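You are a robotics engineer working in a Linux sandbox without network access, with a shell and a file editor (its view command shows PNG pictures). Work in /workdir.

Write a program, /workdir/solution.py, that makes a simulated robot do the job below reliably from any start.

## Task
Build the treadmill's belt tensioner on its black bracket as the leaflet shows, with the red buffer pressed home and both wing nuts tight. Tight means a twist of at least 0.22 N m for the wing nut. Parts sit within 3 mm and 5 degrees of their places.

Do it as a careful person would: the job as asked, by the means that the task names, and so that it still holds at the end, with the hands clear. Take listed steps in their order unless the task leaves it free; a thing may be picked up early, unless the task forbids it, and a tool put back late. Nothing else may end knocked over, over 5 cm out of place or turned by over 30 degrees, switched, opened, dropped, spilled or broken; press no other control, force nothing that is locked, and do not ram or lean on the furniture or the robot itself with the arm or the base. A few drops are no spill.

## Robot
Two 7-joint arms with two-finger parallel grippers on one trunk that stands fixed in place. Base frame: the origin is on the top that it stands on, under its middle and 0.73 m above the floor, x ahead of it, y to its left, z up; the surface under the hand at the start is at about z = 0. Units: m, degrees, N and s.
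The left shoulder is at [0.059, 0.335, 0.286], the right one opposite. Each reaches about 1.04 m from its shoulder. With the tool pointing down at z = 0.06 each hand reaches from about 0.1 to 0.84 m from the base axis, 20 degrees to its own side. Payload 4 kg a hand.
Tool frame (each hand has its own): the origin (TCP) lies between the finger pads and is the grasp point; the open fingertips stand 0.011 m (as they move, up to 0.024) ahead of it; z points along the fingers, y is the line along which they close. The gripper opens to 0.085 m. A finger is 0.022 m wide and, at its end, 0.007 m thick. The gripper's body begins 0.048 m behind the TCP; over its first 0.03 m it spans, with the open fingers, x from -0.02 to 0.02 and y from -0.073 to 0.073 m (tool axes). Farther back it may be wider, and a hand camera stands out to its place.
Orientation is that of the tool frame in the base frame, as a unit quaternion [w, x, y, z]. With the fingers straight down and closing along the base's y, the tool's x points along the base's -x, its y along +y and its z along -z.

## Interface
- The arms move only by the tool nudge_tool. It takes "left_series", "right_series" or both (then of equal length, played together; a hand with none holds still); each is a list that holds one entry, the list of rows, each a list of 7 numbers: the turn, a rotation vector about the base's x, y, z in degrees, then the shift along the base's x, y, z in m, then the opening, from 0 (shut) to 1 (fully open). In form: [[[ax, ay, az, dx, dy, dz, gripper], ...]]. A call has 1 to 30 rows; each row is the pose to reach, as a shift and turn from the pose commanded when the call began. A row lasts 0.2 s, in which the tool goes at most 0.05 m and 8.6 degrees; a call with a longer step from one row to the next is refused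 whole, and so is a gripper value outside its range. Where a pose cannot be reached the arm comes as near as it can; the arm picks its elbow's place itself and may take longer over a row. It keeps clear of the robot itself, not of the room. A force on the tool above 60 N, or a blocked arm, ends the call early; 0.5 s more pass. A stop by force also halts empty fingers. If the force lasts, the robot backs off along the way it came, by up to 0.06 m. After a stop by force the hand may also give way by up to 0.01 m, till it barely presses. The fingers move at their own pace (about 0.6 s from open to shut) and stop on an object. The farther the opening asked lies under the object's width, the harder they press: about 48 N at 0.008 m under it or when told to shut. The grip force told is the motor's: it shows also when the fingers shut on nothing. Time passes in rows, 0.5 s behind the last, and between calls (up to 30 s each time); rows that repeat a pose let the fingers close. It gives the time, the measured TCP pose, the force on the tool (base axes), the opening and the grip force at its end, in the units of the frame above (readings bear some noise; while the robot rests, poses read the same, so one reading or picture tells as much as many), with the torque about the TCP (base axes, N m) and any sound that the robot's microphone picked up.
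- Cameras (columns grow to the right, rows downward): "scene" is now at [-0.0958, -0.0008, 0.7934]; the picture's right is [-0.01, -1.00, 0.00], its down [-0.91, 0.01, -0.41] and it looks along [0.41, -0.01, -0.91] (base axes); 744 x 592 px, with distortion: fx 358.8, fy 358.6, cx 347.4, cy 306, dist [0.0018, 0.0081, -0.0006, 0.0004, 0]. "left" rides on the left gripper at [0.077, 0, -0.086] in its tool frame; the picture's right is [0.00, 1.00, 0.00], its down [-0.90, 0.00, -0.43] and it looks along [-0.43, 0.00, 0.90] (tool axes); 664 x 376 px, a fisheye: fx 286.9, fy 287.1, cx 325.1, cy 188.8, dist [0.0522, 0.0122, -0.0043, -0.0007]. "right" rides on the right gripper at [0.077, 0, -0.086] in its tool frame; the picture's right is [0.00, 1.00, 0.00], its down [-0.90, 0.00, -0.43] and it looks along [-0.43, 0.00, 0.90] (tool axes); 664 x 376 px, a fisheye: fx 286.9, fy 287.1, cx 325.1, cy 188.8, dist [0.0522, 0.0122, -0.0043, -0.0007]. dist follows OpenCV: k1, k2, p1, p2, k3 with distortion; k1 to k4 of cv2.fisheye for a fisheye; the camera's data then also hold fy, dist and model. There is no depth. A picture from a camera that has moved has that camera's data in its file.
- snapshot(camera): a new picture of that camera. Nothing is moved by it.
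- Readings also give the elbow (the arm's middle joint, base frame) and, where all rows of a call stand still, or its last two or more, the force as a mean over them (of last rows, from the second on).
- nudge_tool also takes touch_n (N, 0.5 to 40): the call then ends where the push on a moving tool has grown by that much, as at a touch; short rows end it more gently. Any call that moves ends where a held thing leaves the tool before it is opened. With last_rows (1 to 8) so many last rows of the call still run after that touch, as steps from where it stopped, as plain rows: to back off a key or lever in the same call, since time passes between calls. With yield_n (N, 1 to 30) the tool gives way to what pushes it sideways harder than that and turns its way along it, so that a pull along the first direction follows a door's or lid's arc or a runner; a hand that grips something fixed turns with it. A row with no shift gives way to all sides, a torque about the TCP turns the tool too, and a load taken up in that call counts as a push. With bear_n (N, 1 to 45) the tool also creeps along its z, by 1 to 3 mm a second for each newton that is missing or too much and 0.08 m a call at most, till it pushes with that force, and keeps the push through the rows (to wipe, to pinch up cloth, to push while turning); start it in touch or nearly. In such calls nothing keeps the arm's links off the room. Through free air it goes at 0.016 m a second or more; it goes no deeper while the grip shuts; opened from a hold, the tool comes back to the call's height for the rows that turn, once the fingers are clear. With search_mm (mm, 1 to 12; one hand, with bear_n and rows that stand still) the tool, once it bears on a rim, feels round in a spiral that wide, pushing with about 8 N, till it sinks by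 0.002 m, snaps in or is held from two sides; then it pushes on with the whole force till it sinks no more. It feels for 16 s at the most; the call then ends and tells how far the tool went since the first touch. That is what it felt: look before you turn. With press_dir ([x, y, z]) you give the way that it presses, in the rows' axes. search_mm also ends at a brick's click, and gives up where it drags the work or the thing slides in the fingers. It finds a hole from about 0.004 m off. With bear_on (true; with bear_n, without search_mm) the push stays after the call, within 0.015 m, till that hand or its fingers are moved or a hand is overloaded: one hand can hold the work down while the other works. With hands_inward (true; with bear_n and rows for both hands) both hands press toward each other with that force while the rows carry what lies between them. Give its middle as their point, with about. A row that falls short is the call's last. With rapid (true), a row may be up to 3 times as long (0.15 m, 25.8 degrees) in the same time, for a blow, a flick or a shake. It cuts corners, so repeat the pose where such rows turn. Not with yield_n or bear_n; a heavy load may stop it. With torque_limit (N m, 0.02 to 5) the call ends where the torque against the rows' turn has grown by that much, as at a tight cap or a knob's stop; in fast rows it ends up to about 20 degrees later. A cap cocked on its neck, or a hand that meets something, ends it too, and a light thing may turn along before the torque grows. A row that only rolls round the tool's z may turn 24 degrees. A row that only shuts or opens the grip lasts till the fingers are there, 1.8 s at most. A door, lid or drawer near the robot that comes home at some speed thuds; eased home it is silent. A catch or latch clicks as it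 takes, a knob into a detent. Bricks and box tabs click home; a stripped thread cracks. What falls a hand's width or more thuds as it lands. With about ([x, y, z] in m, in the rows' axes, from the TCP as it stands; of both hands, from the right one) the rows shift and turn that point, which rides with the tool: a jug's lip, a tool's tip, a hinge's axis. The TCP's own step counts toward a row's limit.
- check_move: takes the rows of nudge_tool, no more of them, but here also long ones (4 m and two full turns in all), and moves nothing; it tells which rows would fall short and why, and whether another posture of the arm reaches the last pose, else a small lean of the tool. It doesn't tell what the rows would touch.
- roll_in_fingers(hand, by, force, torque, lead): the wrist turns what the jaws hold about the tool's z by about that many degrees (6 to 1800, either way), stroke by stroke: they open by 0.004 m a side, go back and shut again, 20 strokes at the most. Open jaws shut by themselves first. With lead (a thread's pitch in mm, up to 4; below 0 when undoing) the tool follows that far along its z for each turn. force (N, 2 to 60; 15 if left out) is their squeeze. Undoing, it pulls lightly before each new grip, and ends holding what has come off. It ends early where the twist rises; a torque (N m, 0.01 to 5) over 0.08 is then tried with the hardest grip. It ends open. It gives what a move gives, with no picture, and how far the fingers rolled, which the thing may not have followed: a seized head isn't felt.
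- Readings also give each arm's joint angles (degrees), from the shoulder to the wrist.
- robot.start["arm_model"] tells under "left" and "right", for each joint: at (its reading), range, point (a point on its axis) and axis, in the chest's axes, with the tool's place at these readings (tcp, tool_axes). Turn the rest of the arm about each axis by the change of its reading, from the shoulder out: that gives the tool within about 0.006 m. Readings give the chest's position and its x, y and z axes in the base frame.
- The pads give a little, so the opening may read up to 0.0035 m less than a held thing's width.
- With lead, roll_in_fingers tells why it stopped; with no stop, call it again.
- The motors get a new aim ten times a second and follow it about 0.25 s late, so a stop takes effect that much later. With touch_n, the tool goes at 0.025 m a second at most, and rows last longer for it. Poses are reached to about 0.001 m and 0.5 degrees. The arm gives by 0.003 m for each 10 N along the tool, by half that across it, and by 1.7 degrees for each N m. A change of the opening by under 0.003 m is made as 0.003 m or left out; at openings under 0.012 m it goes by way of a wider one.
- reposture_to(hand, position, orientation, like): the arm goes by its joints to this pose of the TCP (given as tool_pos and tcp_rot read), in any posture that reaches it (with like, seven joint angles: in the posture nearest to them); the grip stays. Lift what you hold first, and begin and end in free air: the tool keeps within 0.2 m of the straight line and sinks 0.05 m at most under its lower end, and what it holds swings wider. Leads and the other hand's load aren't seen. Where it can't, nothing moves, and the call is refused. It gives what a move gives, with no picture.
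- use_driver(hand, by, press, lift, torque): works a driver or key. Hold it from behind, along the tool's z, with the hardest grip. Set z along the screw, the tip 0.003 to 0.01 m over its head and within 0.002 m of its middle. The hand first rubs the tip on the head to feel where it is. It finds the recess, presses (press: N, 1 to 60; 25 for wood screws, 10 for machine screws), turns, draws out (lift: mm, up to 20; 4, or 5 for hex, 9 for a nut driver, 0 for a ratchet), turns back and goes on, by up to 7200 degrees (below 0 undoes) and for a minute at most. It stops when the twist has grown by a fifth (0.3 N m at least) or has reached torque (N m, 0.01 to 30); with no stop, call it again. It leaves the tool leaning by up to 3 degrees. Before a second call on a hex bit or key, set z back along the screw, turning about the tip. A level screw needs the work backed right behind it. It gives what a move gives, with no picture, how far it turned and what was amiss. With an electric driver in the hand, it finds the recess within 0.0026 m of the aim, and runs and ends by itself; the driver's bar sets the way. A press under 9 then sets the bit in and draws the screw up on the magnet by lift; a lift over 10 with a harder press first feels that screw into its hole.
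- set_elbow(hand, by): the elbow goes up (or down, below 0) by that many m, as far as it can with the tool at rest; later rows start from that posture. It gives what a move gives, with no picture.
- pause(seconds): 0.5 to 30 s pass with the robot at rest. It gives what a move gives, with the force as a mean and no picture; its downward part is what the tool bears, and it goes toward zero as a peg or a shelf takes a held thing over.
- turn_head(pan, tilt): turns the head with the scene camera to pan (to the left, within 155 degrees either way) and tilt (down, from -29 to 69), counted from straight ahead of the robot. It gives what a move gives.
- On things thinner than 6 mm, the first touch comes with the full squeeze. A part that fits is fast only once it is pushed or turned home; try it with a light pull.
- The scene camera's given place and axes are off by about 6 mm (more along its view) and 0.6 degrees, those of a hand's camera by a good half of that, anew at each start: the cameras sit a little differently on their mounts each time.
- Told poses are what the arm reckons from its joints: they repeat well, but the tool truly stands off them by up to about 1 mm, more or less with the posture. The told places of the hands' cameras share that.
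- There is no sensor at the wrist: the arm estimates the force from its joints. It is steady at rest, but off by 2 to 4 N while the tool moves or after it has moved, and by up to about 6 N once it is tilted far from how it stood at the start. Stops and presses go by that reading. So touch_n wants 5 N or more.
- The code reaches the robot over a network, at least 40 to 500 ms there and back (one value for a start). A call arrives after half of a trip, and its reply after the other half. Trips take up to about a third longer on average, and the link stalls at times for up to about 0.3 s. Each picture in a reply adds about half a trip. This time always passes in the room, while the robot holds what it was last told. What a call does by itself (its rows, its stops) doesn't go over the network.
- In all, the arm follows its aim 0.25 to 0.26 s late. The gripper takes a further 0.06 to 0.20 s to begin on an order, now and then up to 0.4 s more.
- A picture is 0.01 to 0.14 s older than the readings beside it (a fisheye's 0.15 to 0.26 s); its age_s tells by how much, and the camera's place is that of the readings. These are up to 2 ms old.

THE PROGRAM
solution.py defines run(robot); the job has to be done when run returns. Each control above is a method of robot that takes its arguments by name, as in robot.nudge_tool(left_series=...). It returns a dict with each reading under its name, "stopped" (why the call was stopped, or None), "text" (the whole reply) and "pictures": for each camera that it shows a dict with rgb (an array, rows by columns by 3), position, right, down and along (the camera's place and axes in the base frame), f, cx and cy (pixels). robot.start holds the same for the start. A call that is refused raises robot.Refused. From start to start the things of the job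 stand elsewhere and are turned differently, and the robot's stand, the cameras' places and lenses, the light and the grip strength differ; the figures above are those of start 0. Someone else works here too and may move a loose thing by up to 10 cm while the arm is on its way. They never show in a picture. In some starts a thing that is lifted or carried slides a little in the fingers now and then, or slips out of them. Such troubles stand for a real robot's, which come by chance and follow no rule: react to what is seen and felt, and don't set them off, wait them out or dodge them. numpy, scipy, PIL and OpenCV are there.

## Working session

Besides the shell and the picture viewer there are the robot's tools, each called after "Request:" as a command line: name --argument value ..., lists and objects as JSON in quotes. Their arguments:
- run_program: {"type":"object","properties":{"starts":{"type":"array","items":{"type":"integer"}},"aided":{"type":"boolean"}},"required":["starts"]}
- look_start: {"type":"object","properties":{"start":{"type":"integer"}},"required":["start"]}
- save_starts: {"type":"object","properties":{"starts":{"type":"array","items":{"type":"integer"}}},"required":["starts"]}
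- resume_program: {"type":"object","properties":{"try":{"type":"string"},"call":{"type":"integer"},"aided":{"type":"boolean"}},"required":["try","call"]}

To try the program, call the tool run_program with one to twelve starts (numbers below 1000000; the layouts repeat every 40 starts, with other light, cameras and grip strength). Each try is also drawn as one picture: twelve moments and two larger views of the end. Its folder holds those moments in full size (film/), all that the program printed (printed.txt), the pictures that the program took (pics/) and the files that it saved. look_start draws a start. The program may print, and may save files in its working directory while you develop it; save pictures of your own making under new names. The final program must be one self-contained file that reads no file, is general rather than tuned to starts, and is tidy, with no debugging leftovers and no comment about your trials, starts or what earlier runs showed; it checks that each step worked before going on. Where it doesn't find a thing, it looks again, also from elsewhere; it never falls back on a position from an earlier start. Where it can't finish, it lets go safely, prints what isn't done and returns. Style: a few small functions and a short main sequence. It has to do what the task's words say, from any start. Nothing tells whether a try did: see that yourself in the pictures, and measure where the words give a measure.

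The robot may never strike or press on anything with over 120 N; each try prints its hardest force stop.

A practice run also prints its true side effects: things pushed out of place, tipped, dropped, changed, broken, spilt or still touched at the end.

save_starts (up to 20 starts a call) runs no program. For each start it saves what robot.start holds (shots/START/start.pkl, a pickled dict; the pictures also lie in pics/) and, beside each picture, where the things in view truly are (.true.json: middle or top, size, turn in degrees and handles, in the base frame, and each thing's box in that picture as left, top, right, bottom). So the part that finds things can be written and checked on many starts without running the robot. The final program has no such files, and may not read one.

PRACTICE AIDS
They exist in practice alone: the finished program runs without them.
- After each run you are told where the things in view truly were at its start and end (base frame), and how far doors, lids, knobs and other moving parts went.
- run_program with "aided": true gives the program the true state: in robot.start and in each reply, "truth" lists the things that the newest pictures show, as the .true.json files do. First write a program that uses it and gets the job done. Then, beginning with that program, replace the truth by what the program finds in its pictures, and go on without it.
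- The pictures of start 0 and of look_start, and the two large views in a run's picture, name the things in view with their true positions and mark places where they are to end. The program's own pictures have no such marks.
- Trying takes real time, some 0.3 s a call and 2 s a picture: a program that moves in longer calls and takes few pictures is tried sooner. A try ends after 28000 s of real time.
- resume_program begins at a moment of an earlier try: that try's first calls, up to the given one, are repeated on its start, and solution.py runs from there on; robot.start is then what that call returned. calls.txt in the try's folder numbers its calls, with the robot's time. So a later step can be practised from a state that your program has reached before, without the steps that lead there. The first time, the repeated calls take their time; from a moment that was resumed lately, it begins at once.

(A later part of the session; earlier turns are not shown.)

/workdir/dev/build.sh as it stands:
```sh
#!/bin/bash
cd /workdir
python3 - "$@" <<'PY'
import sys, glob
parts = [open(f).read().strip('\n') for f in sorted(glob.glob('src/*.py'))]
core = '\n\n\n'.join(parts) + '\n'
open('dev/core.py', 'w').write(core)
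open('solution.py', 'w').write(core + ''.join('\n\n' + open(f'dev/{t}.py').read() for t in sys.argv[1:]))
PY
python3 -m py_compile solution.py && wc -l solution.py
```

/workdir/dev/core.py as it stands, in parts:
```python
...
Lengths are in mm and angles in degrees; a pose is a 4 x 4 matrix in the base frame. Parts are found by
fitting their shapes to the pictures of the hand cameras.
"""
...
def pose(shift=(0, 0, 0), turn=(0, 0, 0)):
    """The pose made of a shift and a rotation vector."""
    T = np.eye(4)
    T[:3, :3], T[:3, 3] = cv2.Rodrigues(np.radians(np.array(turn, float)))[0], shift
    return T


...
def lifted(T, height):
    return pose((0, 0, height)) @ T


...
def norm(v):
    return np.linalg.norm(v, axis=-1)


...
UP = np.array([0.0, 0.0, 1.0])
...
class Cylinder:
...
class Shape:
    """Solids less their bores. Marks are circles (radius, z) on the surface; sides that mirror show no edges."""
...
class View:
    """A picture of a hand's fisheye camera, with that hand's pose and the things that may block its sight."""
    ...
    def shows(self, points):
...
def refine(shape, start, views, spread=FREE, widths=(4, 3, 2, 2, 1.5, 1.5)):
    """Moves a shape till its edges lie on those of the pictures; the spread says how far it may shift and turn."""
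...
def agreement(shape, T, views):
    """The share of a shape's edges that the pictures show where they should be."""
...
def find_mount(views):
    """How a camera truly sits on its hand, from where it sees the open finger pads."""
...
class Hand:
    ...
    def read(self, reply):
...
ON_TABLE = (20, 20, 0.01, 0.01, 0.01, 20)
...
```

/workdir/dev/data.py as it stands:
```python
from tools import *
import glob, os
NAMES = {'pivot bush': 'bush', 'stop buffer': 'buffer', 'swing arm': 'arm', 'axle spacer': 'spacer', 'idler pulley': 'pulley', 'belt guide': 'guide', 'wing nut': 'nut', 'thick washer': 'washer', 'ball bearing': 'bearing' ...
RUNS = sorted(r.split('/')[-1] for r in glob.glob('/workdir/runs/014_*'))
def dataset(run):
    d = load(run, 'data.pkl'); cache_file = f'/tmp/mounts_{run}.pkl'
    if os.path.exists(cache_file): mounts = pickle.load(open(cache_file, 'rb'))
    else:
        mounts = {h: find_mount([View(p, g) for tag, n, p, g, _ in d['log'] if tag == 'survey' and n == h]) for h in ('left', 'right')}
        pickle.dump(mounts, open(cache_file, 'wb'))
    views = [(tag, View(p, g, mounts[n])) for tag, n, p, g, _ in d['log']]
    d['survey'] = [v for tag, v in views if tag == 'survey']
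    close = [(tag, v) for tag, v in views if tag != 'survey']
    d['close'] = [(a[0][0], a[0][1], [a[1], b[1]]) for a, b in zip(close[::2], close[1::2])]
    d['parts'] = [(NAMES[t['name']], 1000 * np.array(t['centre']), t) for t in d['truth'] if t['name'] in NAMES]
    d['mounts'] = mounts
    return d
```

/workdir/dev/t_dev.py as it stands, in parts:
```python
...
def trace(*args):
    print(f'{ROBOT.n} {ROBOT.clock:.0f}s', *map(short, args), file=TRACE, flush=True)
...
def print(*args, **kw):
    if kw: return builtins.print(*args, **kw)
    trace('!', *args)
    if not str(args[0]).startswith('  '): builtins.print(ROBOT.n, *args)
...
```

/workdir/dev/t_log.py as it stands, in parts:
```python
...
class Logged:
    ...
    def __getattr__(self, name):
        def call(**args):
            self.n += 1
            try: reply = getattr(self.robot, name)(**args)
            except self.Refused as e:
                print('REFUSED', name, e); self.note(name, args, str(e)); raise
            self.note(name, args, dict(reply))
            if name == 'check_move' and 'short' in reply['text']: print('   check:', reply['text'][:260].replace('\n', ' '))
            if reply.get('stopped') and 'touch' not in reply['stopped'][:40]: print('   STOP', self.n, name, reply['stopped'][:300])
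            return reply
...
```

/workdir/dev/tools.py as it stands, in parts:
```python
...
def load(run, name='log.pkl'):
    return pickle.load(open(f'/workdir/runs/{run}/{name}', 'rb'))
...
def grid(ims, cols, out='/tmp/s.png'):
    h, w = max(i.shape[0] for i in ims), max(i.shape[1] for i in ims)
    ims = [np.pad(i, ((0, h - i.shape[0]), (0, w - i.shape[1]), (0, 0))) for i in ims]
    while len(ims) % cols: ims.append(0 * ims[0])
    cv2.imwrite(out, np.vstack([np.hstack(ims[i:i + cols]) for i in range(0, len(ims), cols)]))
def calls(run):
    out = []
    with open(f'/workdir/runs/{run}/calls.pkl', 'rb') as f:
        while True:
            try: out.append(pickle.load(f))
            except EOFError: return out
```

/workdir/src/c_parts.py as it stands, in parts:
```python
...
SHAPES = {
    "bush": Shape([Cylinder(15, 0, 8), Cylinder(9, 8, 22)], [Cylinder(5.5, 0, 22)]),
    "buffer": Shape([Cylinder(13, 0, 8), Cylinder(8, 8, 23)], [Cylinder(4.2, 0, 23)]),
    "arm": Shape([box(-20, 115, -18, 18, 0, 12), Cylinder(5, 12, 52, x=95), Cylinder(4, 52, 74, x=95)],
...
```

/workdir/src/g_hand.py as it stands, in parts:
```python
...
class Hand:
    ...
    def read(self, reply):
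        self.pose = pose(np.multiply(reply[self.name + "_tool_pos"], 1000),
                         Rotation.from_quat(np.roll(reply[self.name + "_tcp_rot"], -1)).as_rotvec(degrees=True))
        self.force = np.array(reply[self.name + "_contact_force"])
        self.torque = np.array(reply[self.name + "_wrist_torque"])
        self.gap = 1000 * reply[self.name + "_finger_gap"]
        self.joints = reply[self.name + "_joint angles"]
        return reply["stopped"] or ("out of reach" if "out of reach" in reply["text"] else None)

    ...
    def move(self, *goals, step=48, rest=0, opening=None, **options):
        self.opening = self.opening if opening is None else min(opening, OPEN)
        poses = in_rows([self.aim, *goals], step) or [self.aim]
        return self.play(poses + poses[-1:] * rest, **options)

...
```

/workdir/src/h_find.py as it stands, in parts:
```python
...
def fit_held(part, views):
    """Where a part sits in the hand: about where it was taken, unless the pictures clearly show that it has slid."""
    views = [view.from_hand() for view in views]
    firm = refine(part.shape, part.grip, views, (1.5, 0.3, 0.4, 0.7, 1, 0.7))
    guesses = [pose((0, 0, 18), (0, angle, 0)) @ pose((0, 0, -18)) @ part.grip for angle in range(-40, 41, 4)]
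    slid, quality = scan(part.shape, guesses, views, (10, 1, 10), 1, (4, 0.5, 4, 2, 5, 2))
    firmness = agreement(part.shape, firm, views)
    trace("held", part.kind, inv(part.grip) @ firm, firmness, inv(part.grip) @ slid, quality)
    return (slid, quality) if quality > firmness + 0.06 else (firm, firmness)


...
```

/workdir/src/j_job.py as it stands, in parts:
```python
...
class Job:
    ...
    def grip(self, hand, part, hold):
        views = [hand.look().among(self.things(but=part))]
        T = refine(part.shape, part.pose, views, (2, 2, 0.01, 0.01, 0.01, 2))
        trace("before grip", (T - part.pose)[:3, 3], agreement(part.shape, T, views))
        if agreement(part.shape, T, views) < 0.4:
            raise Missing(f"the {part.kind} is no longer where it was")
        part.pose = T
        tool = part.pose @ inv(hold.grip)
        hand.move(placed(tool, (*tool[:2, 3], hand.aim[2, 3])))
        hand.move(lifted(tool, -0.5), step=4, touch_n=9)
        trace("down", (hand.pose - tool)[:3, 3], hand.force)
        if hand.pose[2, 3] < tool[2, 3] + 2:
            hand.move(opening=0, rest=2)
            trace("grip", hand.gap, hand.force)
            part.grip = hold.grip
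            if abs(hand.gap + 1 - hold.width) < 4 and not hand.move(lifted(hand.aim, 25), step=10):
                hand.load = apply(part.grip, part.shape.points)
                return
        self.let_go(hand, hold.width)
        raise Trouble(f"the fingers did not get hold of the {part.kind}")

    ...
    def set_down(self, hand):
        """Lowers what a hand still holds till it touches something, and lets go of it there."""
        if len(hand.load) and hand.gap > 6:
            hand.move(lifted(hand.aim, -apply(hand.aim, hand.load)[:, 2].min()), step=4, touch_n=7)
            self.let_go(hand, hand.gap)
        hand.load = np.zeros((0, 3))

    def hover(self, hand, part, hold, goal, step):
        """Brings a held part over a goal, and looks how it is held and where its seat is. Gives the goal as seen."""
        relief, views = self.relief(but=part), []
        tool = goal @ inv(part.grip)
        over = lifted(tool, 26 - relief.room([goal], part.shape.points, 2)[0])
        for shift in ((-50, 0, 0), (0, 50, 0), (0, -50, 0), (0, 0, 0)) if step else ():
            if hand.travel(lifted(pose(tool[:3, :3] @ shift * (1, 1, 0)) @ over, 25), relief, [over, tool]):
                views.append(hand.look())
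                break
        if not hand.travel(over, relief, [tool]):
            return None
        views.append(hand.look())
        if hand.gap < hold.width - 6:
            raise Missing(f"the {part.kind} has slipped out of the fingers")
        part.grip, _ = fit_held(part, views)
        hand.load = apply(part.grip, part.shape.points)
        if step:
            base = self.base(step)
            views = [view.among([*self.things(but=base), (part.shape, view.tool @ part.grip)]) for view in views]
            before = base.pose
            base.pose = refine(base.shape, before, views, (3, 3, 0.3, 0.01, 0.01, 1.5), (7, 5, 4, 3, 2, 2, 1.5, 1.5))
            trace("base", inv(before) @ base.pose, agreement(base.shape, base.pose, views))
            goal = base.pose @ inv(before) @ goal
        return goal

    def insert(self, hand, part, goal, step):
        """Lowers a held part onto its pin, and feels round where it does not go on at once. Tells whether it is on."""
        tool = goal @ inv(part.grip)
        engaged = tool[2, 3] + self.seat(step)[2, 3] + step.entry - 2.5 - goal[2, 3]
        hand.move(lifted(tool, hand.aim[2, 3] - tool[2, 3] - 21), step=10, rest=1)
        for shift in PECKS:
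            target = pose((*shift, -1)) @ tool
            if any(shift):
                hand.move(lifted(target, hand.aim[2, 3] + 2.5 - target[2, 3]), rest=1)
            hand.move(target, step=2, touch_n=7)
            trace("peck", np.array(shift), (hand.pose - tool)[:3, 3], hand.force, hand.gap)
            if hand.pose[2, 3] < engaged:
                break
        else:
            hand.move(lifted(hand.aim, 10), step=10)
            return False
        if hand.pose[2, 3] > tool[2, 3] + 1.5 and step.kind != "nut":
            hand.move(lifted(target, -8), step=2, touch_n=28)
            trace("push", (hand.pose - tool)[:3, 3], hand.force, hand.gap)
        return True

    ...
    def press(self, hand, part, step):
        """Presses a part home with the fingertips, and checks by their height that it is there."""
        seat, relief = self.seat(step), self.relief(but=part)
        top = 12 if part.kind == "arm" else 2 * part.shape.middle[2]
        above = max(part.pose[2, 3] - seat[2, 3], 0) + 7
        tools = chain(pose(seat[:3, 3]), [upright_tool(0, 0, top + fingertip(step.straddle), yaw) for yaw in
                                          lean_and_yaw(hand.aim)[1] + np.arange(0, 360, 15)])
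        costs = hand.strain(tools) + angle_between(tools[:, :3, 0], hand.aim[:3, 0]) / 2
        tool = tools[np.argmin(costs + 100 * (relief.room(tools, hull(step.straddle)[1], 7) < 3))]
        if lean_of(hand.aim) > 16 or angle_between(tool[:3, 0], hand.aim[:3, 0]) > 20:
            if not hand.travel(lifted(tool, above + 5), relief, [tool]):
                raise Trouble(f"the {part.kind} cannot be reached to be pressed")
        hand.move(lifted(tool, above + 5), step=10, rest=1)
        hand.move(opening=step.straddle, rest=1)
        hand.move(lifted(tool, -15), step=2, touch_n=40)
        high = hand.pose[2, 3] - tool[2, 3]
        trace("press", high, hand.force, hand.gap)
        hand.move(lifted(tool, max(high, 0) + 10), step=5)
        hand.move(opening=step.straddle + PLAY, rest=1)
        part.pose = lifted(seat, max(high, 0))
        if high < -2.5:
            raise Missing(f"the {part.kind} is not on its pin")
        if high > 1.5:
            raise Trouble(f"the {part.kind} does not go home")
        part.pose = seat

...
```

```bash
cd /workdir; for s in 42 51; do head -42 runs/015_start$s/trace.txt | cut -c1-260; echo; done; for s in 50 75; do grep -E "STOP|press|peck|held|base|grip " runs/015_start$s/trace.txt | head -14| cut -c1-260; done
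```

```text
30 43s survey <250.1,104.8,17.0 0.0,-0.0,-89.9> arm [302. 349.  46.] guide [ 134. -242.    9.] pulley [  99. -137.   14.] buffer [171. 284.  17.] bearing [ 220. -169.   21.] bearing [ 385. -169.   21.] bush [123.  10.  11.] spacer [ 243. -110.   15.] washer [3
35 75s inspect left bush <122.9,10.3,-0.0 0.0,-0.0,141.7> <122.2,10.3,-0.0 0.0,-0.0,40.7> 0.75
37 82s plan left 12.11 30 lean 0.00 then 0.01 <250.1,104.8,17.0 0.0,-0.0,30.1>
38 82s before grip 0.9,-0.4,-0.0 0.73
40 85s down -0.4,0.2,-0.6 -1.0,0.0,-1.1
41 87s grip 28.80 0.4,0.2,-0.1
48 93s held bush <-0.3,0.7,-0.5 0.7,0.2,-0.0> 0.73 <-0.6,2.7,-3.5 -1.7,-1.4,0.0> 0.80
48 93s base <-0.5,0.0,-0.3 -0.0,-0.0,-0.0> 0.73
50 97s !    STOP 50 nudge_tool stopped in row 6 (left hand): the force on the tool changed by as much as was asked; the commanded pose now lies on the row's line, as far along as the tool got
50 97s peck 0.0,0.0 0.5,-0.4,38.9 0.8,-0.2,1.0 27.70
52 99s !    STOP 52 nudge_tool stopped in row 4 (left hand): the force on the tool changed by as much as was asked; the commanded pose now lies on the row's line, as far along as the tool got
52 99s peck 0.9,0.0 0.8,-0.4,38.8 0.4,-0.2,-1.0 27.70
54 104s !    STOP 54 nudge_tool stopped in row 14 (left hand): the force on the tool changed by as much as was asked; the commanded pose now lies on the row's line, as far along as the tool got
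54 104s peck 0.5,0.8 -1.8,1.5,17.7 -2.8,2.1,0.1 27.70
56 106s !    STOP 56 nudge_tool stopped in row 5 (left hand): the force on the tool changed by as much as was asked; the commanded pose now lies on the row's line, as far along as the tool got
56 106s peck -0.4,0.8 -1.6,1.3,16.5 -1.0,2.2,0.2 27.70
57 110s !    STOP 57 nudge_tool stopped in row 13 (left hand): the force on the tool passed its limit at 60 N (the readings are from after the stop); the commanded pose is now the measured one
57 110s push -1.1,1.2,-2.8 -0.3,0.7,-2.0 27.70
62 118s !    STOP 62 nudge_tool stopped in row 14 (left hand): the force on the tool changed by as much as was asked; the commanded pose now lies on the row's line, as far along as the tool got
62 118s press 0.02 0.0,0.9,3.5 10.10
64 121s FITTED bush
71 136s inspect right buffer <178.0,283.6,7.5 -0.4,-35.3,-1.3> <176.7,284.3,7.5 0.3,-35.5,1.0> 0.80
72 136s !    check: right hand would fall short: row 6, 7, 8, 9 (row 6: the arm would meet the other arm; short by 0.182 m and 0.0 degrees; another posture of the arm reaches the last pose)
73 136s !    check: right hand would fall short: row 11, 14 (row 11: the arm would meet the other arm; short by 0.003 m and 0.0 degrees; another posture of the arm reaches the last pose)
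74 136s !    check: right hand would fall short: row 11, 14 (row 11: the arm would meet the other arm; short by 0.008 m and 0.0 degrees; another posture of the arm reaches the last pose)
75 136s !    check: right hand would fall short: row 11, 12, 13, 14 (row 11: the arm would meet the other arm; short by 0.011 m and 0.0 degrees; another posture of the arm reaches the last pose)
76 136s !    check: right hand would fall short: row 12, 13, 14, 15 (row 12: the arm would meet the other arm; short by 0.182 m and 0.0 degrees; another posture of the arm reaches the last pose)
78 146s plan right 46.45 16 lean 16.96 then 30.00 <380.2,34.9,9.0 -0.0,0.0,121.0>
79 146s before grip 1.7,-1.2,-0.0 0.62
81 149s down 0.2,0.1,-0.8 -1.0,-0.4,0.1
82 151s grip 8.40 -1.8,1.3,2.1
84 153s ! buffer: the fingers did not get hold of the buffer
85 153s !    check: right hand would fall short: row 1, 2 (row 1: the arm would meet the other arm; short by 0.15 m and 0.0 degrees; another posture of the arm reaches the last pose)
91 166s inspect right buffer <178.3,283.0,7.5 0.1,-35.5,0.4> <173.9,285.8,6.2 0.3,-28.5,1.4> 0.85
93 174s plan right 39.91 16 lean 1.49 then 30.00 <380.1,34.8,9.0 -0.0,0.0,91.4>
94 174s before grip 1.1,-0.2,-0.0 0.63
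96 177s down -0.3,-0.1,-0.6 0.4,0.6,0.1
97 179s grip 8.10 0.3,0.7,3.3
99 181s ! buffer: the fingers did not get hold of the buffer
105 194s inspect right buffer <175.0,285.6,6.2 0.4,-28.5,1.5> <172.8,289.4,5.8 0.1,-27.0,0.3> 0.81
106 194s !    check: right hand would fall short: row 6, 7, 8, 9 (row 6: the arm would meet the other arm; short by 0.18 m and 0.0 degrees; another posture of the arm reaches the last pose)
107 194s !    check: right hand would fall short: row 11, 14 (row 11: the arm would meet the other arm; short by 0.005 m and 0.0 degrees; another posture of the arm reaches the last pose)

30 46s survey <249.7,104.7,17.0 0.0,-0.0,-89.9> arm [300. 263.  54.] guide [ 317. -186.   40.] pulley [152. -52.  18.] buffer [150. 279.  11.] bearing [ 220. -170.   21.] bearing [ 385. -170.   21.] bush [165. 171.  12.] spacer [154. 106.   6.] washer [380. 20
37 82s inspect right bush <167.9,171.1,1.2 -0.7,-17.5,-4.6> <167.2,171.0,5.1 -0.2,-20.2,-0.9> 0.78
39 87s plan right 20.75 30 lean 10.89 then 9.99 <249.7,104.7,17.0 -0.0,-0.0,45.1>
40 87s before grip 0.6,-0.1,-0.0 0.67
42 91s down 0.1,0.2,-0.9 1.1,-0.8,1.6
43 92s grip 28.10 0.7,-1.4,3.2
50 99s held bush <-0.7,-0.2,-0.3 -0.4,0.0,0.0> 0.75 <-2.2,-0.6,-2.5 -0.5,-1.3,0.0> 0.83
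50 99s base <-1.0,-0.5,-0.2 -0.0,0.0,0.0> 0.78
52 102s !    STOP 52 nudge_tool stopped in row 6 (right hand): the force on the tool changed by as much as was asked; the commanded pose now lies on the row's line, as far along as the tool got
52 102s peck 0.0,0.0 0.3,0.1,40.7 1.8,-1.7,1.8 28.10
54 105s !    STOP 54 nudge_tool stopped in row 5 (right hand): the force on the tool changed by as much as was asked; the commanded pose now lies on the row's line, as far along as the tool got
54 105s peck 0.9,0.0 0.9,0.0,40.7 1.8,-1.2,1.3 28.10
56 108s !    STOP 56 nudge_tool stopped in row 5 (right hand): the force on the tool changed by as much as was asked; the commanded pose now lies on the row's line, as far along as the tool got
56 108s peck 0.5,0.8 0.7,0.9,40.8 1.4,-1.9,1.9 28.10
58 110s !    STOP 58 nudge_tool stopped in row 4 (right hand): the force on the tool changed by as much as was asked; the commanded pose now lies on the row's line, as far along as the tool got
58 110s peck -0.4,0.8 -0.6,1.2,40.8 0.6,-1.1,1.6 28.10
60 115s !    STOP 60 nudge_tool stopped in row 15 (right hand): the force on the tool changed by as much as was asked; the commanded pose now lies on the row's line, as far along as the tool got
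60 115s peck -0.9,0.0 -1.4,-0.9,18.2 1.1,-2.0,1.8 28.10
62 117s !    STOP 62 nudge_tool stopped in row 4 (right hand): the force on the tool changed by as much as was asked; the commanded pose now lies on the row's line, as far along as the tool got
62 117s peck -0.5,-0.8 -1.0,-1.5,17.8 1.2,-2.2,2.0 28.10
64 120s !    STOP 64 nudge_tool stopped in row 4 (right hand): the force on the tool changed by as much as was asked; the commanded pose now lies on the row's line, as far along as the tool got
64 120s peck 0.5,-0.8 0.1,-1.4,18.2 0.5,-2.4,1.4 28.10
66 122s !    STOP 66 nudge_tool stopped in row 4 (right hand): the force on the tool changed by as much as was asked; the commanded pose now lies on the row's line, as far along as the tool got
66 122s peck 1.8,0.0 0.2,-1.4,18.0 -0.7,-4.3,2.6 27.70
68 125s !    STOP 68 nudge_tool stopped in row 4 (right hand): the force on the tool changed by as much as was asked; the commanded pose now lies on the row's line, as far along as the tool got
68 125s peck 1.6,0.9 0.2,-1.3,17.9 -0.3,-3.6,1.9 27.70
70 127s !    STOP 70 nudge_tool stopped in row 3 (right hand): the force on the tool changed by as much as was asked; the commanded pose now lies on the row's line, as far along as the tool got
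70 127s peck 0.9,1.6 -0.2,-0.8,17.7 0.0,-4.1,2.5 27.70
72 130s !    STOP 72 nudge_tool stopped in row 4 (right hand): the force on the tool changed by as much as was asked; the commanded pose now lies on the row's line, as far along as the tool got
72 130s peck 0.0,1.8 -0.3,-0.7,17.9 0.9,-3.4,2.8 27.70
74 132s !    STOP 74 nudge_tool stopped in row 4 (right hand): the force on the tool changed by as much as was asked; the commanded pose now lies on the row's line, as far along as the tool got
74 132s peck -0.9,1.6 -1.0,-0.2,18.4 0.9,-3.3,2.5 27.70
76 134s !    STOP 76 nudge_tool stopped in row 5 (right hand): the force on the tool changed by as much as was asked; the commanded pose now lies on the row's line, as far along as the tool got
76 134s peck -1.6,0.9 -0.8,-0.2,18.4 1.4,-2.7,0.6 27.70
78 138s peck -1.8,0.0 -1.2,-1.4,-0.8 2.1,-4.8,2.3 27.70
83 147s press -0.29 -2.6,-9.8,30.3 13.20
85 150s FITTED bush
90 156s inspect right buffer <150.1,278.8,-0.0 0.0,-0.0,120.4> <149.6,279.1,-0.0 0.0,-0.0,100.2> 0.85
91 156s !    check: right hand would fall short: row 3, 4, 5, 6 (row 3: the arm would meet the other arm; short by 0.191 m and 0.0 degrees; another posture of the arm reaches the last pose)
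92 156s !    check: right hand would fall short: row 11, 12, 13, 14 (row 11: the arm would meet the other arm; short by 0.191 m and 0.0 degrees; another posture of the arm reaches the last pose)
94 161s plan right 20.62 16 lean 10.00 then 10.00 <249.3,55.7,16.8 0.0,0.0,-179.9>
95 161s before grip 0.2,0.6,-0.0 0.73

40 91s before grip 0.7,-0.0,-0.0 0.58
43 96s grip 29.40 -0.9,1.5,1.2
50 102s held bush <0.0,-0.0,-0.5 -0.1,0.0,-0.0> 0.62 <-2.6,-0.6,-3.6 0.7,-1.2,0.0> 0.74
50 102s base <0.6,-0.1,-0.3 0.0,-0.0,0.2> 0.64
52 108s !    STOP 52 nudge_tool stopped in row 16 (left hand): the force on the tool changed by as much as was asked; the commanded pose now lies on the row's line, as far along as the tool got
52 108s peck 0.0,0.0 -0.9,1.4,16.4 -2.4,3.4,2.2 29.40
53 112s !    STOP 53 nudge_tool stopped in row 13 (left hand): the force on the tool passed its limit at 62 N (the readings are from after the stop); the commanded pose is now the measured one
58 120s !    STOP 58 nudge_tool stopped in row 14 (left hand): the force on the tool changed by as much as was asked; the commanded pose now lies on the row's line, as far along as the tool got
58 120s press -0.58 -1.6,1.5,0.4 22.70
70 141s before grip 0.6,-0.2,-0.0 0.68
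73 146s grip 9.00 0.6,1.2,-1.3
119 234s before grip 0.2,0.2,-0.0 0.80
122 239s grip 8.30 0.3,0.7,0.4
132 253s before grip 0.3,0.1,-0.0 0.77
40 86s before grip 0.7,0.5,-0.0 0.67
43 92s grip 29.20 -0.4,0.8,2.3
50 98s held bush <-0.7,-0.5,-0.5 -0.2,-0.2,0.0> 0.67 <-1.9,-1.3,-3.1 0.1,-1.5,0.0> 0.80
50 98s base <-0.9,-0.9,-0.1 0.0,0.0,-0.1> 0.71
52 103s !    STOP 52 nudge_tool stopped in row 6 (right hand): the force on the tool changed by as much as was asked; the commanded pose now lies on the row's line, as far along as the tool got
52 103s peck 0.0,0.0 0.1,0.5,39.3 -1.3,-0.2,2.4 27.50
54 106s !    STOP 54 nudge_tool stopped in row 5 (right hand): the force on the tool changed by as much as was asked; the commanded pose now lies on the row's line, as far along as the tool got
54 106s peck 0.9,0.0 0.9,0.0,39.1 -1.6,0.7,2.3 27.50
56 108s !    STOP 56 nudge_tool stopped in row 4 (right hand): the force on the tool changed by as much as was asked; the commanded pose now lies on the row's line, as far along as the tool got
56 108s peck 0.5,0.8 0.5,1.1,39.4 -1.2,0.2,0.8 27.50
58 111s !    STOP 58 nudge_tool stopped in row 5 (right hand): the force on the tool changed by as much as was asked; the commanded pose now lies on the row's line, as far along as the tool got
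58 111s peck -0.4,0.8 -0.0,0.5,39.2 -0.4,1.0,0.5 27.50
60 114s !    STOP 60 nudge_tool stopped in row 5 (right hand): the force on the tool changed by as much as was asked; the commanded pose now lies on the row's line, as far along as the tool got
60 114s peck -0.9,0.0 -0.7,-0.6,38.4 -0.1,1.0,-0.4 27.50
```

```bash
cd /workdir && cat > dev/e11.py <<'E'
from tools import *
C=calls(sys.argv[1])
for n in map(int,sys.argv[2:]):
    name,args,r=C[n]
    print(n,name,{k:(np.round(np.array(v[0])[[0,-1]]*[1,1,1,1000,1000,1000,85.3],1).tolist(),len(v[0])) if 'series' in k else v for k,v in args.items()})
    print('   ',r['text'][:900].replace('\n',' | ') if isinstance(r,dict) else r)
E
dev/py e11.py 015_start42 56 57 58; cat > dev/e12.py <<'E'
from tools import *
ims=[]
for a in sys.argv[1:]:
    run,n=a.split(':'); C=calls(run); r=C[int(n)][2]
    p=next(iter(r['pictures'].values())); im=p['rgb'][:,:,::-1]
    im=cv2.resize(im[120:376,197:453].copy(),None,fx=2.5,fy=2.5,interpolation=cv2.INTER_CUBIC); cv2.putText(im,a,(3,15),0,.5,(0,255,255)); ims.append(im)
grid(ims,3)
E
dev/py e12.py 015_start42:48 015_start51:50 015_start75:50 015_start42:38 015_start42:79 015_start51:95
```

```text
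56 nudge_tool {'left_series': ([[-0.0, -0.0, -0.0, 0.0, 0.0, -1.9, 0.0], [-0.0, -0.0, -0.0, 0.0, 0.0, -21.2, 0.0]], 11), 'touch_n': 7}
    clock: 106.3 | left_tool_pos: [0.2538, 0.1016, 0.061] | left_tcp_rot: [-0.001, 0.924, -0.382, -0.019] | left_contact_force: [-1.0, 2.2, 0.2] | left_wrist_torque: [0.03, 0.04, -0.06] | left_finger_gap: 0.0277 | left_finger_force: 42.6 | left_joint angles: [26.3, 30.7, -29.6, 129.9, 29.9, 28.1, -34.8] | left_elbow: [0.2531, 0.2422, 0.6491] | right_tool_pos: [0.2999, -0.7002, 0.3495] | right_tcp_rot: [-0.002, 1.0, 0.002, 0.0] | right_contact_force: [-1.9, 0.8, 0.3] | right_wrist_torque: [-0.22, -0.21, -0.05] | right_finger_gap: 0.0851 | right_finger_force: 0.1 | right_joint angles: [-20.2, 23.5, 57.8, 78.5, -19.7, 88.7, 76.5] | right_elbow: [0.219, -0.398, 0.6691] | left joints allow a turn about the tool's z of: [260.0, -250.0] | chest position: [-0.0, -0.0, 0.2859] | chest axes: [[1.0, 0.0, 0.0], [0.0, 1.0, 0.0], [0.0, 0.0, 1.0]] | stopped in row 5 (left hand): the force on the tool changed by as much as was asked; the commande
57 nudge_tool {'left_series': ([[-0.0, -0.0, -0.0, 0.0, 0.0, -2.0, 0.0], [-0.0, -0.0, -0.0, 0.0, 0.0, -25.5, 0.0]], 13), 'touch_n': 28}
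    clock: 109.5 | left_tool_pos: [0.2543, 0.1015, 0.0417] | left_tcp_rot: [0.0, 0.924, -0.382, -0.018] | left_contact_force: [-0.3, 0.7, -2.0] | left_wrist_torque: [-0.1, 0.0, 0.07] | left_finger_gap: 0.0277 | left_finger_force: 42.7 | left_joint angles: [29.3, 33.3, -25.6, 130.8, 32.9, 23.9, -37.3] | left_elbow: [0.2621, 0.223, 0.639] | right_tool_pos: [0.2999, -0.7002, 0.3495] | right_tcp_rot: [-0.002, 1.0, 0.002, 0.0] | right_contact_force: [-2.2, 0.9, 0.1] | right_wrist_torque: [-0.22, -0.25, -0.05] | right_finger_gap: 0.0851 | right_finger_force: 0.0 | right_joint angles: [-20.2, 23.5, 57.8, 78.5, -19.7, 88.7, 76.5] | right_elbow: [0.219, -0.398, 0.6691] | left joints allow a turn about the tool's z of: [260.0, -240.0] | chest position: [-0.0, -0.0, 0.2859] | chest axes: [[1.0, 0.0, 0.0], [0.0, 1.0, 0.0], [0.0, 0.0, 1.0]] | stops so far: 1, the hardest at 60 N | stopped in row 13 (left hand): the force on the tool passed its l
58 nudge_tool {'left_series': ([[0.0, 0.0, 0.0, 0.0, 0.0, 0.0, 44.0], [0.0, 0.0, 0.0, 0.0, 0.0, 0.0, 44.0]], 2)}
    clock: 111.0 | left_tool_pos: [0.2543, 0.1015, 0.0416] | left_tcp_rot: [0.0, 0.924, -0.382, -0.019] | left_contact_force: [0.0, 0.4, -1.6] | left_mean force: [0.04, 0.44, -1.69] | left_wrist_torque: [-0.1, 0.01, 0.09] | left_finger_gap: 0.044 | left_finger_force: 0.1 | left_joint angles: [29.3, 33.3, -25.6, 130.8, 32.9, 23.9, -37.3] | left_elbow: [0.2621, 0.223, 0.639] | right_tool_pos: [0.2999, -0.7002, 0.3495] | right_tcp_rot: [-0.002, 1.0, 0.002, 0.0] | right_contact_force: [-2.2, 0.9, 0.1] | right_mean force: [-2.2, 0.87, 0.08] | right_wrist_torque: [-0.23, -0.24, -0.04] | right_finger_gap: 0.0851 | right_finger_force: 0.0 | right_joint angles: [-20.2, 23.5, 57.8, 78.5, -19.7, 88.7, 76.5] | right_elbow: [0.219, -0.398, 0.6691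] | left joints allow a turn about the tool's z of: [260.0, -240.0] | chest position: [-0.0, -0.0, 0.2859] | chest axes: [[1.0, 0.0, 0.0], [0.0, 1.0, 0.0], [0.0, 0.0, 1.0]] | stops so far: 1, the hardest a
```

View /tmp/s.png

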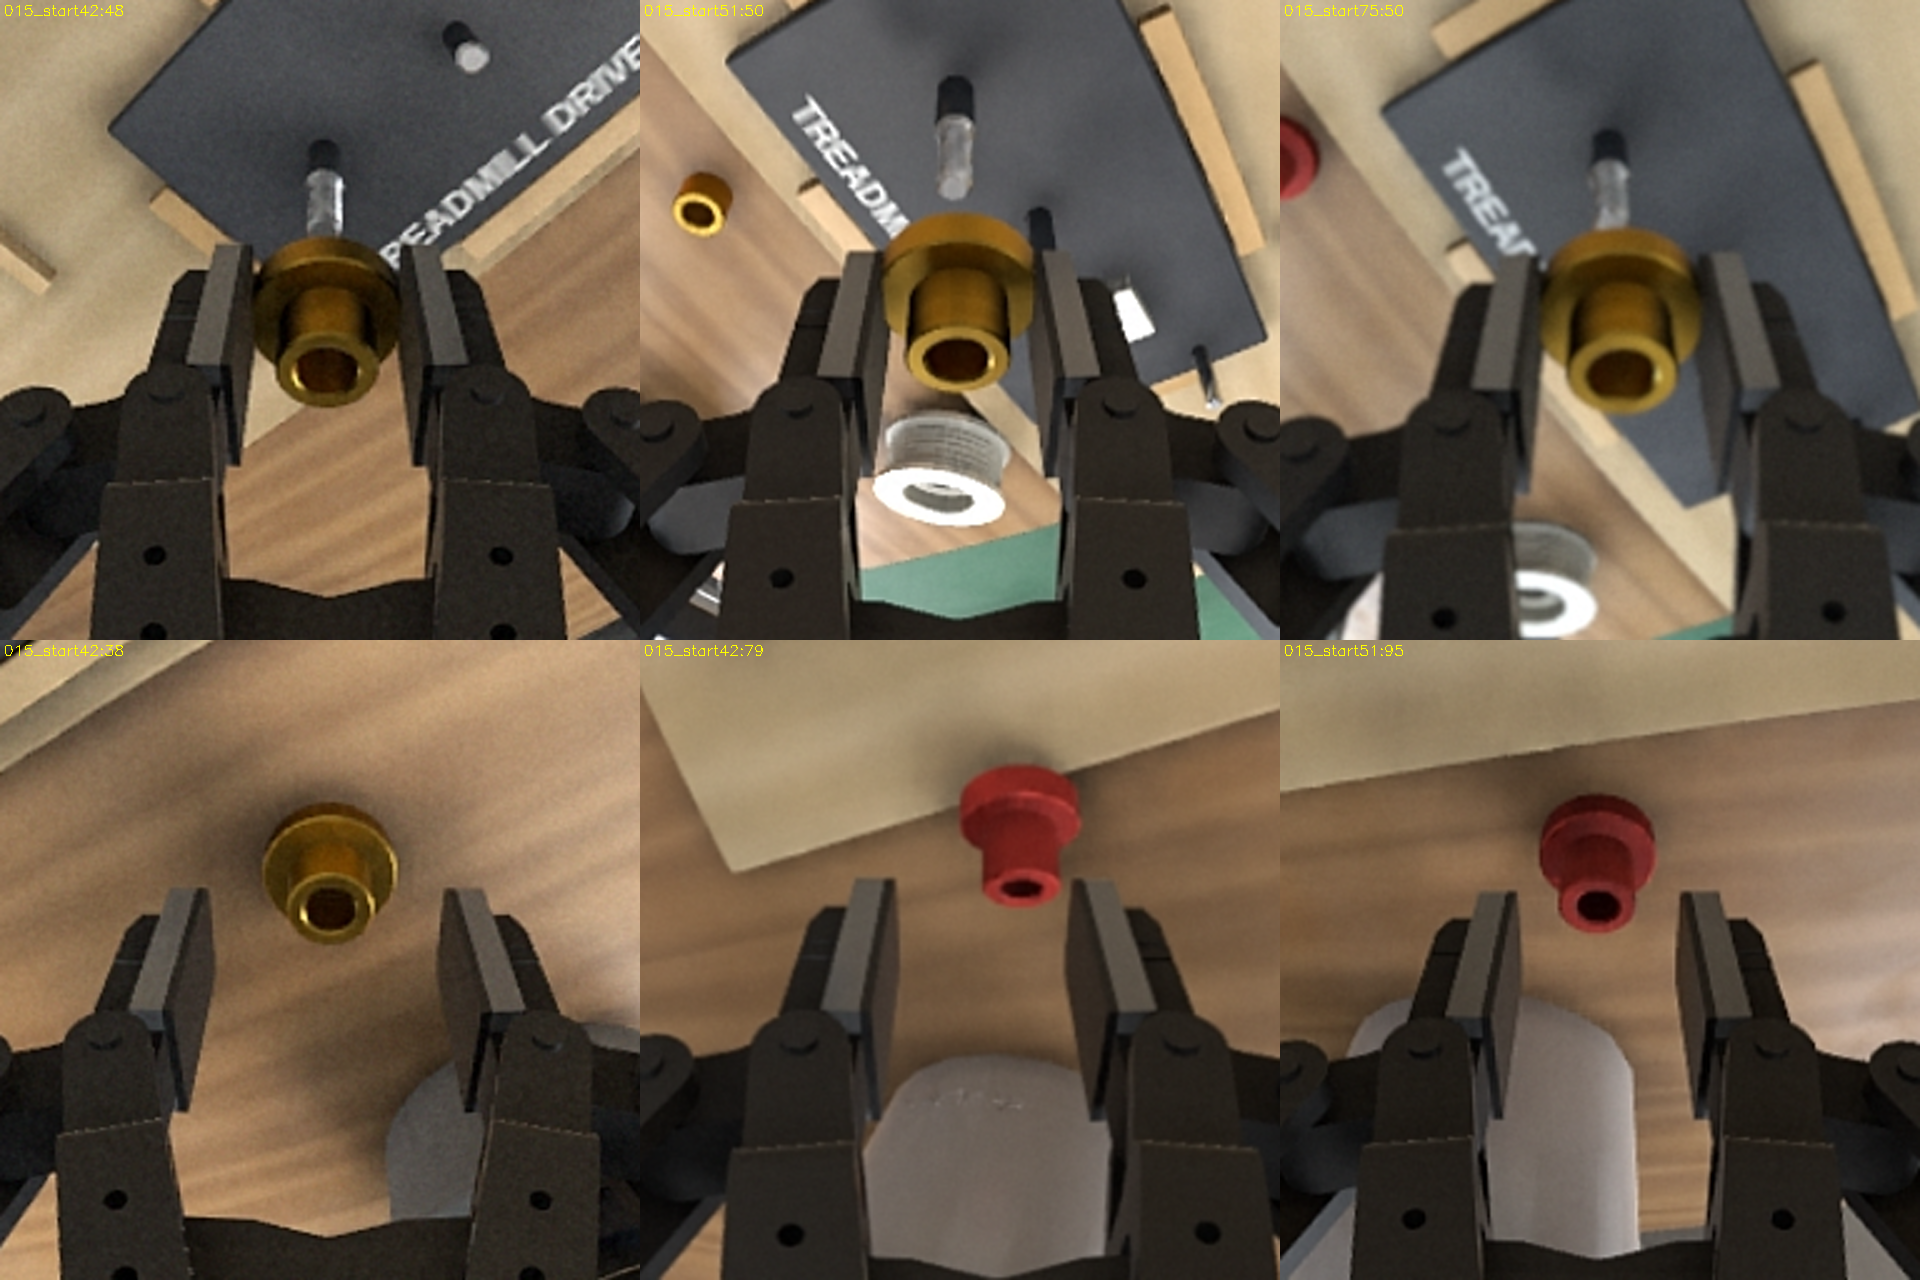

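```bash
cd /workdir && cat > dev/rd.py <<'E'
"""Views of a logged run, with truth."""
from data import *
def views(run):
    C=calls(run); out=[]
    for n,(name,args,r) in enumerate(C):
        if name=='snapshot':
            h=args['camera']; gap=1000*r[h+'_finger_gap']
            v=View(r['pictures'][h],gap); v.n,v.hand,v.gap,v.truth=n,h,gap,r.get('truth') or []; v.force=r[h+'_finger_force']; out.append(v)
    f=f'/tmp/mounts_{run}.pkl'
    if os.path.exists(f): M=pickle.load(open(f,'rb'))
    else:
        M={h:find_mount([v for v in out if v.hand==h and v.gap>84][:4]) for h in('left','right')}; pickle.dump(M,open(f,'wb'))
    for v in out: v.mount=M[v.hand]
    return out
def true(v,kind):
    return [(1000*np.array(t['centre']),t) for t in v.truth if NAMES.get(t['name'])==kind]
E
cat > dev/c1.py <<'E'
from rd import *
from scipy.optimize import minimize
kind=sys.argv[1]
V=[v for run in sorted(glob.glob('/workdir/runs/015_*')) for v in views(run.split('/')[-1])]
S=[(v,c) for v in V for c,t in true(v,kind) if t['tilt']<1.5 and norm(v.eye-c)<175 and v.shows(c[None]).all() and (kind!='bush' or c[2]!=28) and abs(c[2]-28)>1]
S=S[:14]; print(len(S),true(S[0][0],kind)[0][1])
def mk(p): return Shape([Cylinder(p[0],0,p[1]),Cylinder(p[2],p[1],p[3])],[Cylinder(p[4],0,p[3])])
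p0=np.array({'bush':[15,8,9,22,5.5],'buffer':[13,8,8,23,4.2]}[kind],float); mid=p0[3]/2
def fit(p,sp=ON_TABLE):
    sh=mk(p); R=[]
    for v,c in S:
        T=refine(sh,pose(c-mid*UP),[v],sp,(4,3,2,2)); R.append([*(v.tool[:3,:3].T@(T[:3,3]-c+mid*UP)),agreement(sh,T,[v])])
    return np.mean(R,0)
p=p0.copy(); best=fit(p)[3]; print(p,fit(p),fit(p,(4,4,4,.01,.01,1)))
for st in (.4,.2,.1):
    for k in range(5):
        for s in (1,-1):
            while True:
                q=p.copy(); q[k]+=s*st; f=fit(q)[3]
                if f>best+.001: p,best=q,f
                else: break
print(p,fit(p),fit(p,(4,4,4,.01,.01,1)))
E
export OMP_NUM_THREADS=1; dev/py c1.py bush; dev/py c1.py buffer
```

```text
Traceback (most recent call last):
  File "/workdir/dev/c1.py", line 4, in <module>
    V=[v for run in sorted(glob.glob('/workdir/runs/015_*')) for v in views(run.split('/')[-1])]
                                                                      ~~~~~^^^^^^^^^^^^^^^^^^^^
  File "/workdir/dev/rd.py", line 7, in views
    h=args['camera']; gap=1000*r[h+'_finger_gap']
                               ~^^^^^^^^^^^^^^^^^
KeyError: 'right_finger_gap'
Traceback (most recent call last):
  File "/workdir/dev/c1.py", line 4, in <module>
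    V=[v for run in sorted(glob.glob('/workdir/runs/015_*')) for v in views(run.split('/')[-1])]
                                                                      ~~~~~^^^^^^^^^^^^^^^^^^^^
  File "/workdir/dev/rd.py", line 7, in views
    h=args['camera']; gap=1000*r[h+'_finger_gap']
                               ~^^^^^^^^^^^^^^^^^
KeyError: 'right_finger_gap'
```

```bash
cd /workdir && python3 - <<'E'
p='dev/rd.py'; s=open(p).read()
s=s.replace("""        if name=='snapshot':
            h=args['camera']; gap=1000*r[h+'_finger_gap']""","""        if isinstance(r,dict) and 'left_finger_gap' in r: last=r
        if name=='snapshot':
            h=args['camera']; gap=1000*last[h+'_finger_gap']""").replace("v.force=r[h","v.force=last[h")
open(p,'w').write(s)
E
export OMP_NUM_THREADS=1; dev/py c1.py bush; dev/py c1.py buffer
```

```text
11 {'name': 'pivot bush', 'centre': [0.122, 0.01, 0.011], 'size': [0.03, 0.03, 0.022], 'yaw': -103.0, 'tilt': 0, 'foot_top_z': [0.0, 0.022]}
[15.   8.   9.  22.   5.5] [ 0.18 -0.06  0.03  0.64] [-1.51 -0.06  2.79  0.75]
[14.6  8.2  8.8 21.5  5.5] [ 0.44 -0.1   0.01  0.75] [ 0.14 -0.11  0.4   0.77]
14 {'name': 'stop buffer', 'centre': [0.135, 0.252, 0.021], 'size': [0.026, 0.026, 0.023], 'yaw': -45.0, 'tilt': 0, 'foot_top_z': [0.009, 0.032]}
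[13.   8.   8.  23.   4.2] [ 0.14 -0.44 -0.07  0.68] [-1.14 -0.44  2.69  0.78]
[12.9  6.9  7.8 22.2  4.4] [-0.1  -0.44 -0.1   0.81] [-0.11 -0.44 -0.01  0.81]
```

```bash
cd /workdir && python3 - <<'E'
p='src/c_parts.py'; s=open(p).read()
s=s.replace('Shape([Cylinder(15, 0, 8), Cylinder(9, 8, 22)], [Cylinder(5.5, 0, 22)])','Shape([Cylinder(14.7, 0, 8), Cylinder(8.8, 8, 21.6)], [Cylinder(5.5, 0, 21.6)])')
s=s.replace('Shape([Cylinder(13, 0, 8), Cylinder(8, 8, 23)], [Cylinder(4.2, 0, 23)])','Shape([Cylinder(12.9, 0, 7), Cylinder(7.8, 7, 22.3)], [Cylinder(4.3, 0, 22.3)])')
open(p,'w').write(s)
p='src/h_find.py'; s=open(p).read()
s=s.replace("firmness + 0.06","firmness + 0.12")
open(p,'w').write(s)
p='src/g_hand.py'; s=open(p).read()
s=s.replace("""        self.joints = reply""","""        self.is_holding = reply[self.name + "_finger_force"] > 5
        self.joints = reply""")
open(p,'w').write(s)
p='src/j_job.py'; s=open(p).read()
s=s.replace("""            hand.move(opening=0, rest=2)
            trace("grip", hand.gap, hand.force)""","""            hand.move(opening=hold.width - (4 if part.kind == "buffer" else 9), rest=2)
            trace("grip", hand.gap, hand.force, hand.is_holding)""")
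s=s.replace("if abs(hand.gap + 1 - hold.width) < 4 and not","if hand.is_holding and abs(hand.gap + 1 - hold.width) < 4 and not")
s=s.replace("if len(hand.load) and hand.gap > 6:","if len(hand.load) and hand.is_holding:")
s=s.replace("if hand.gap < hold.width - 6:","if not hand.is_holding:")
s=s.replace("""        if hand.pose[2, 3] > tool[2, 3] + 1.5 and step.kind != "nut":
            hand.move(lifted(target, -8), step=2, touch_n=28)
            trace("push", (hand.pose - tool)[:3, 3], hand.force, hand.gap)
""","""        for share in (0, 1):
            high = hand.pose[2, 3] - tool[2, 3]
            if high > 2 and step.kind != "nut":
                hand.move(lifted(target, -share * min(high, 8)), step=1.5, touch_n=26)
                trace("push", (hand.pose - tool)[:3, 3], hand.force, hand.gap)
""")
s=s.replace("""        hand.move(lifted(tool, -15), step=2, touch_n=40)
        high = hand.pose[2, 3] - tool[2, 3]
        trace("press", high, hand.force, hand.gap)
""","""        for force in (9, 25, 40, 40):
            hand.move(lifted(tool, -2 - force / 2), step=1.5, touch_n=force)
            high = hand.pose[2, 3] - tool[2, 3]
            trace("press", force, high, hand.force, hand.gap)
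            if high < 1 and (force == 40 or step.kind not in ("buffer", "arm")):
                break
""")
open(p,'w').write(s)
p='dev/t_log.py'; s=open(p).read()
s=s.replace("'touch' not in reply['stopped'][:40]","'as much as was asked' not in reply['stopped']").replace("reply['stopped'][:300]","reply['stopped'][:200]").replace("[:260]","[:150]")
open(p,'w').write(s)
E
dev/build.sh t_log t_dev
```

```text
1359 solution.py
```

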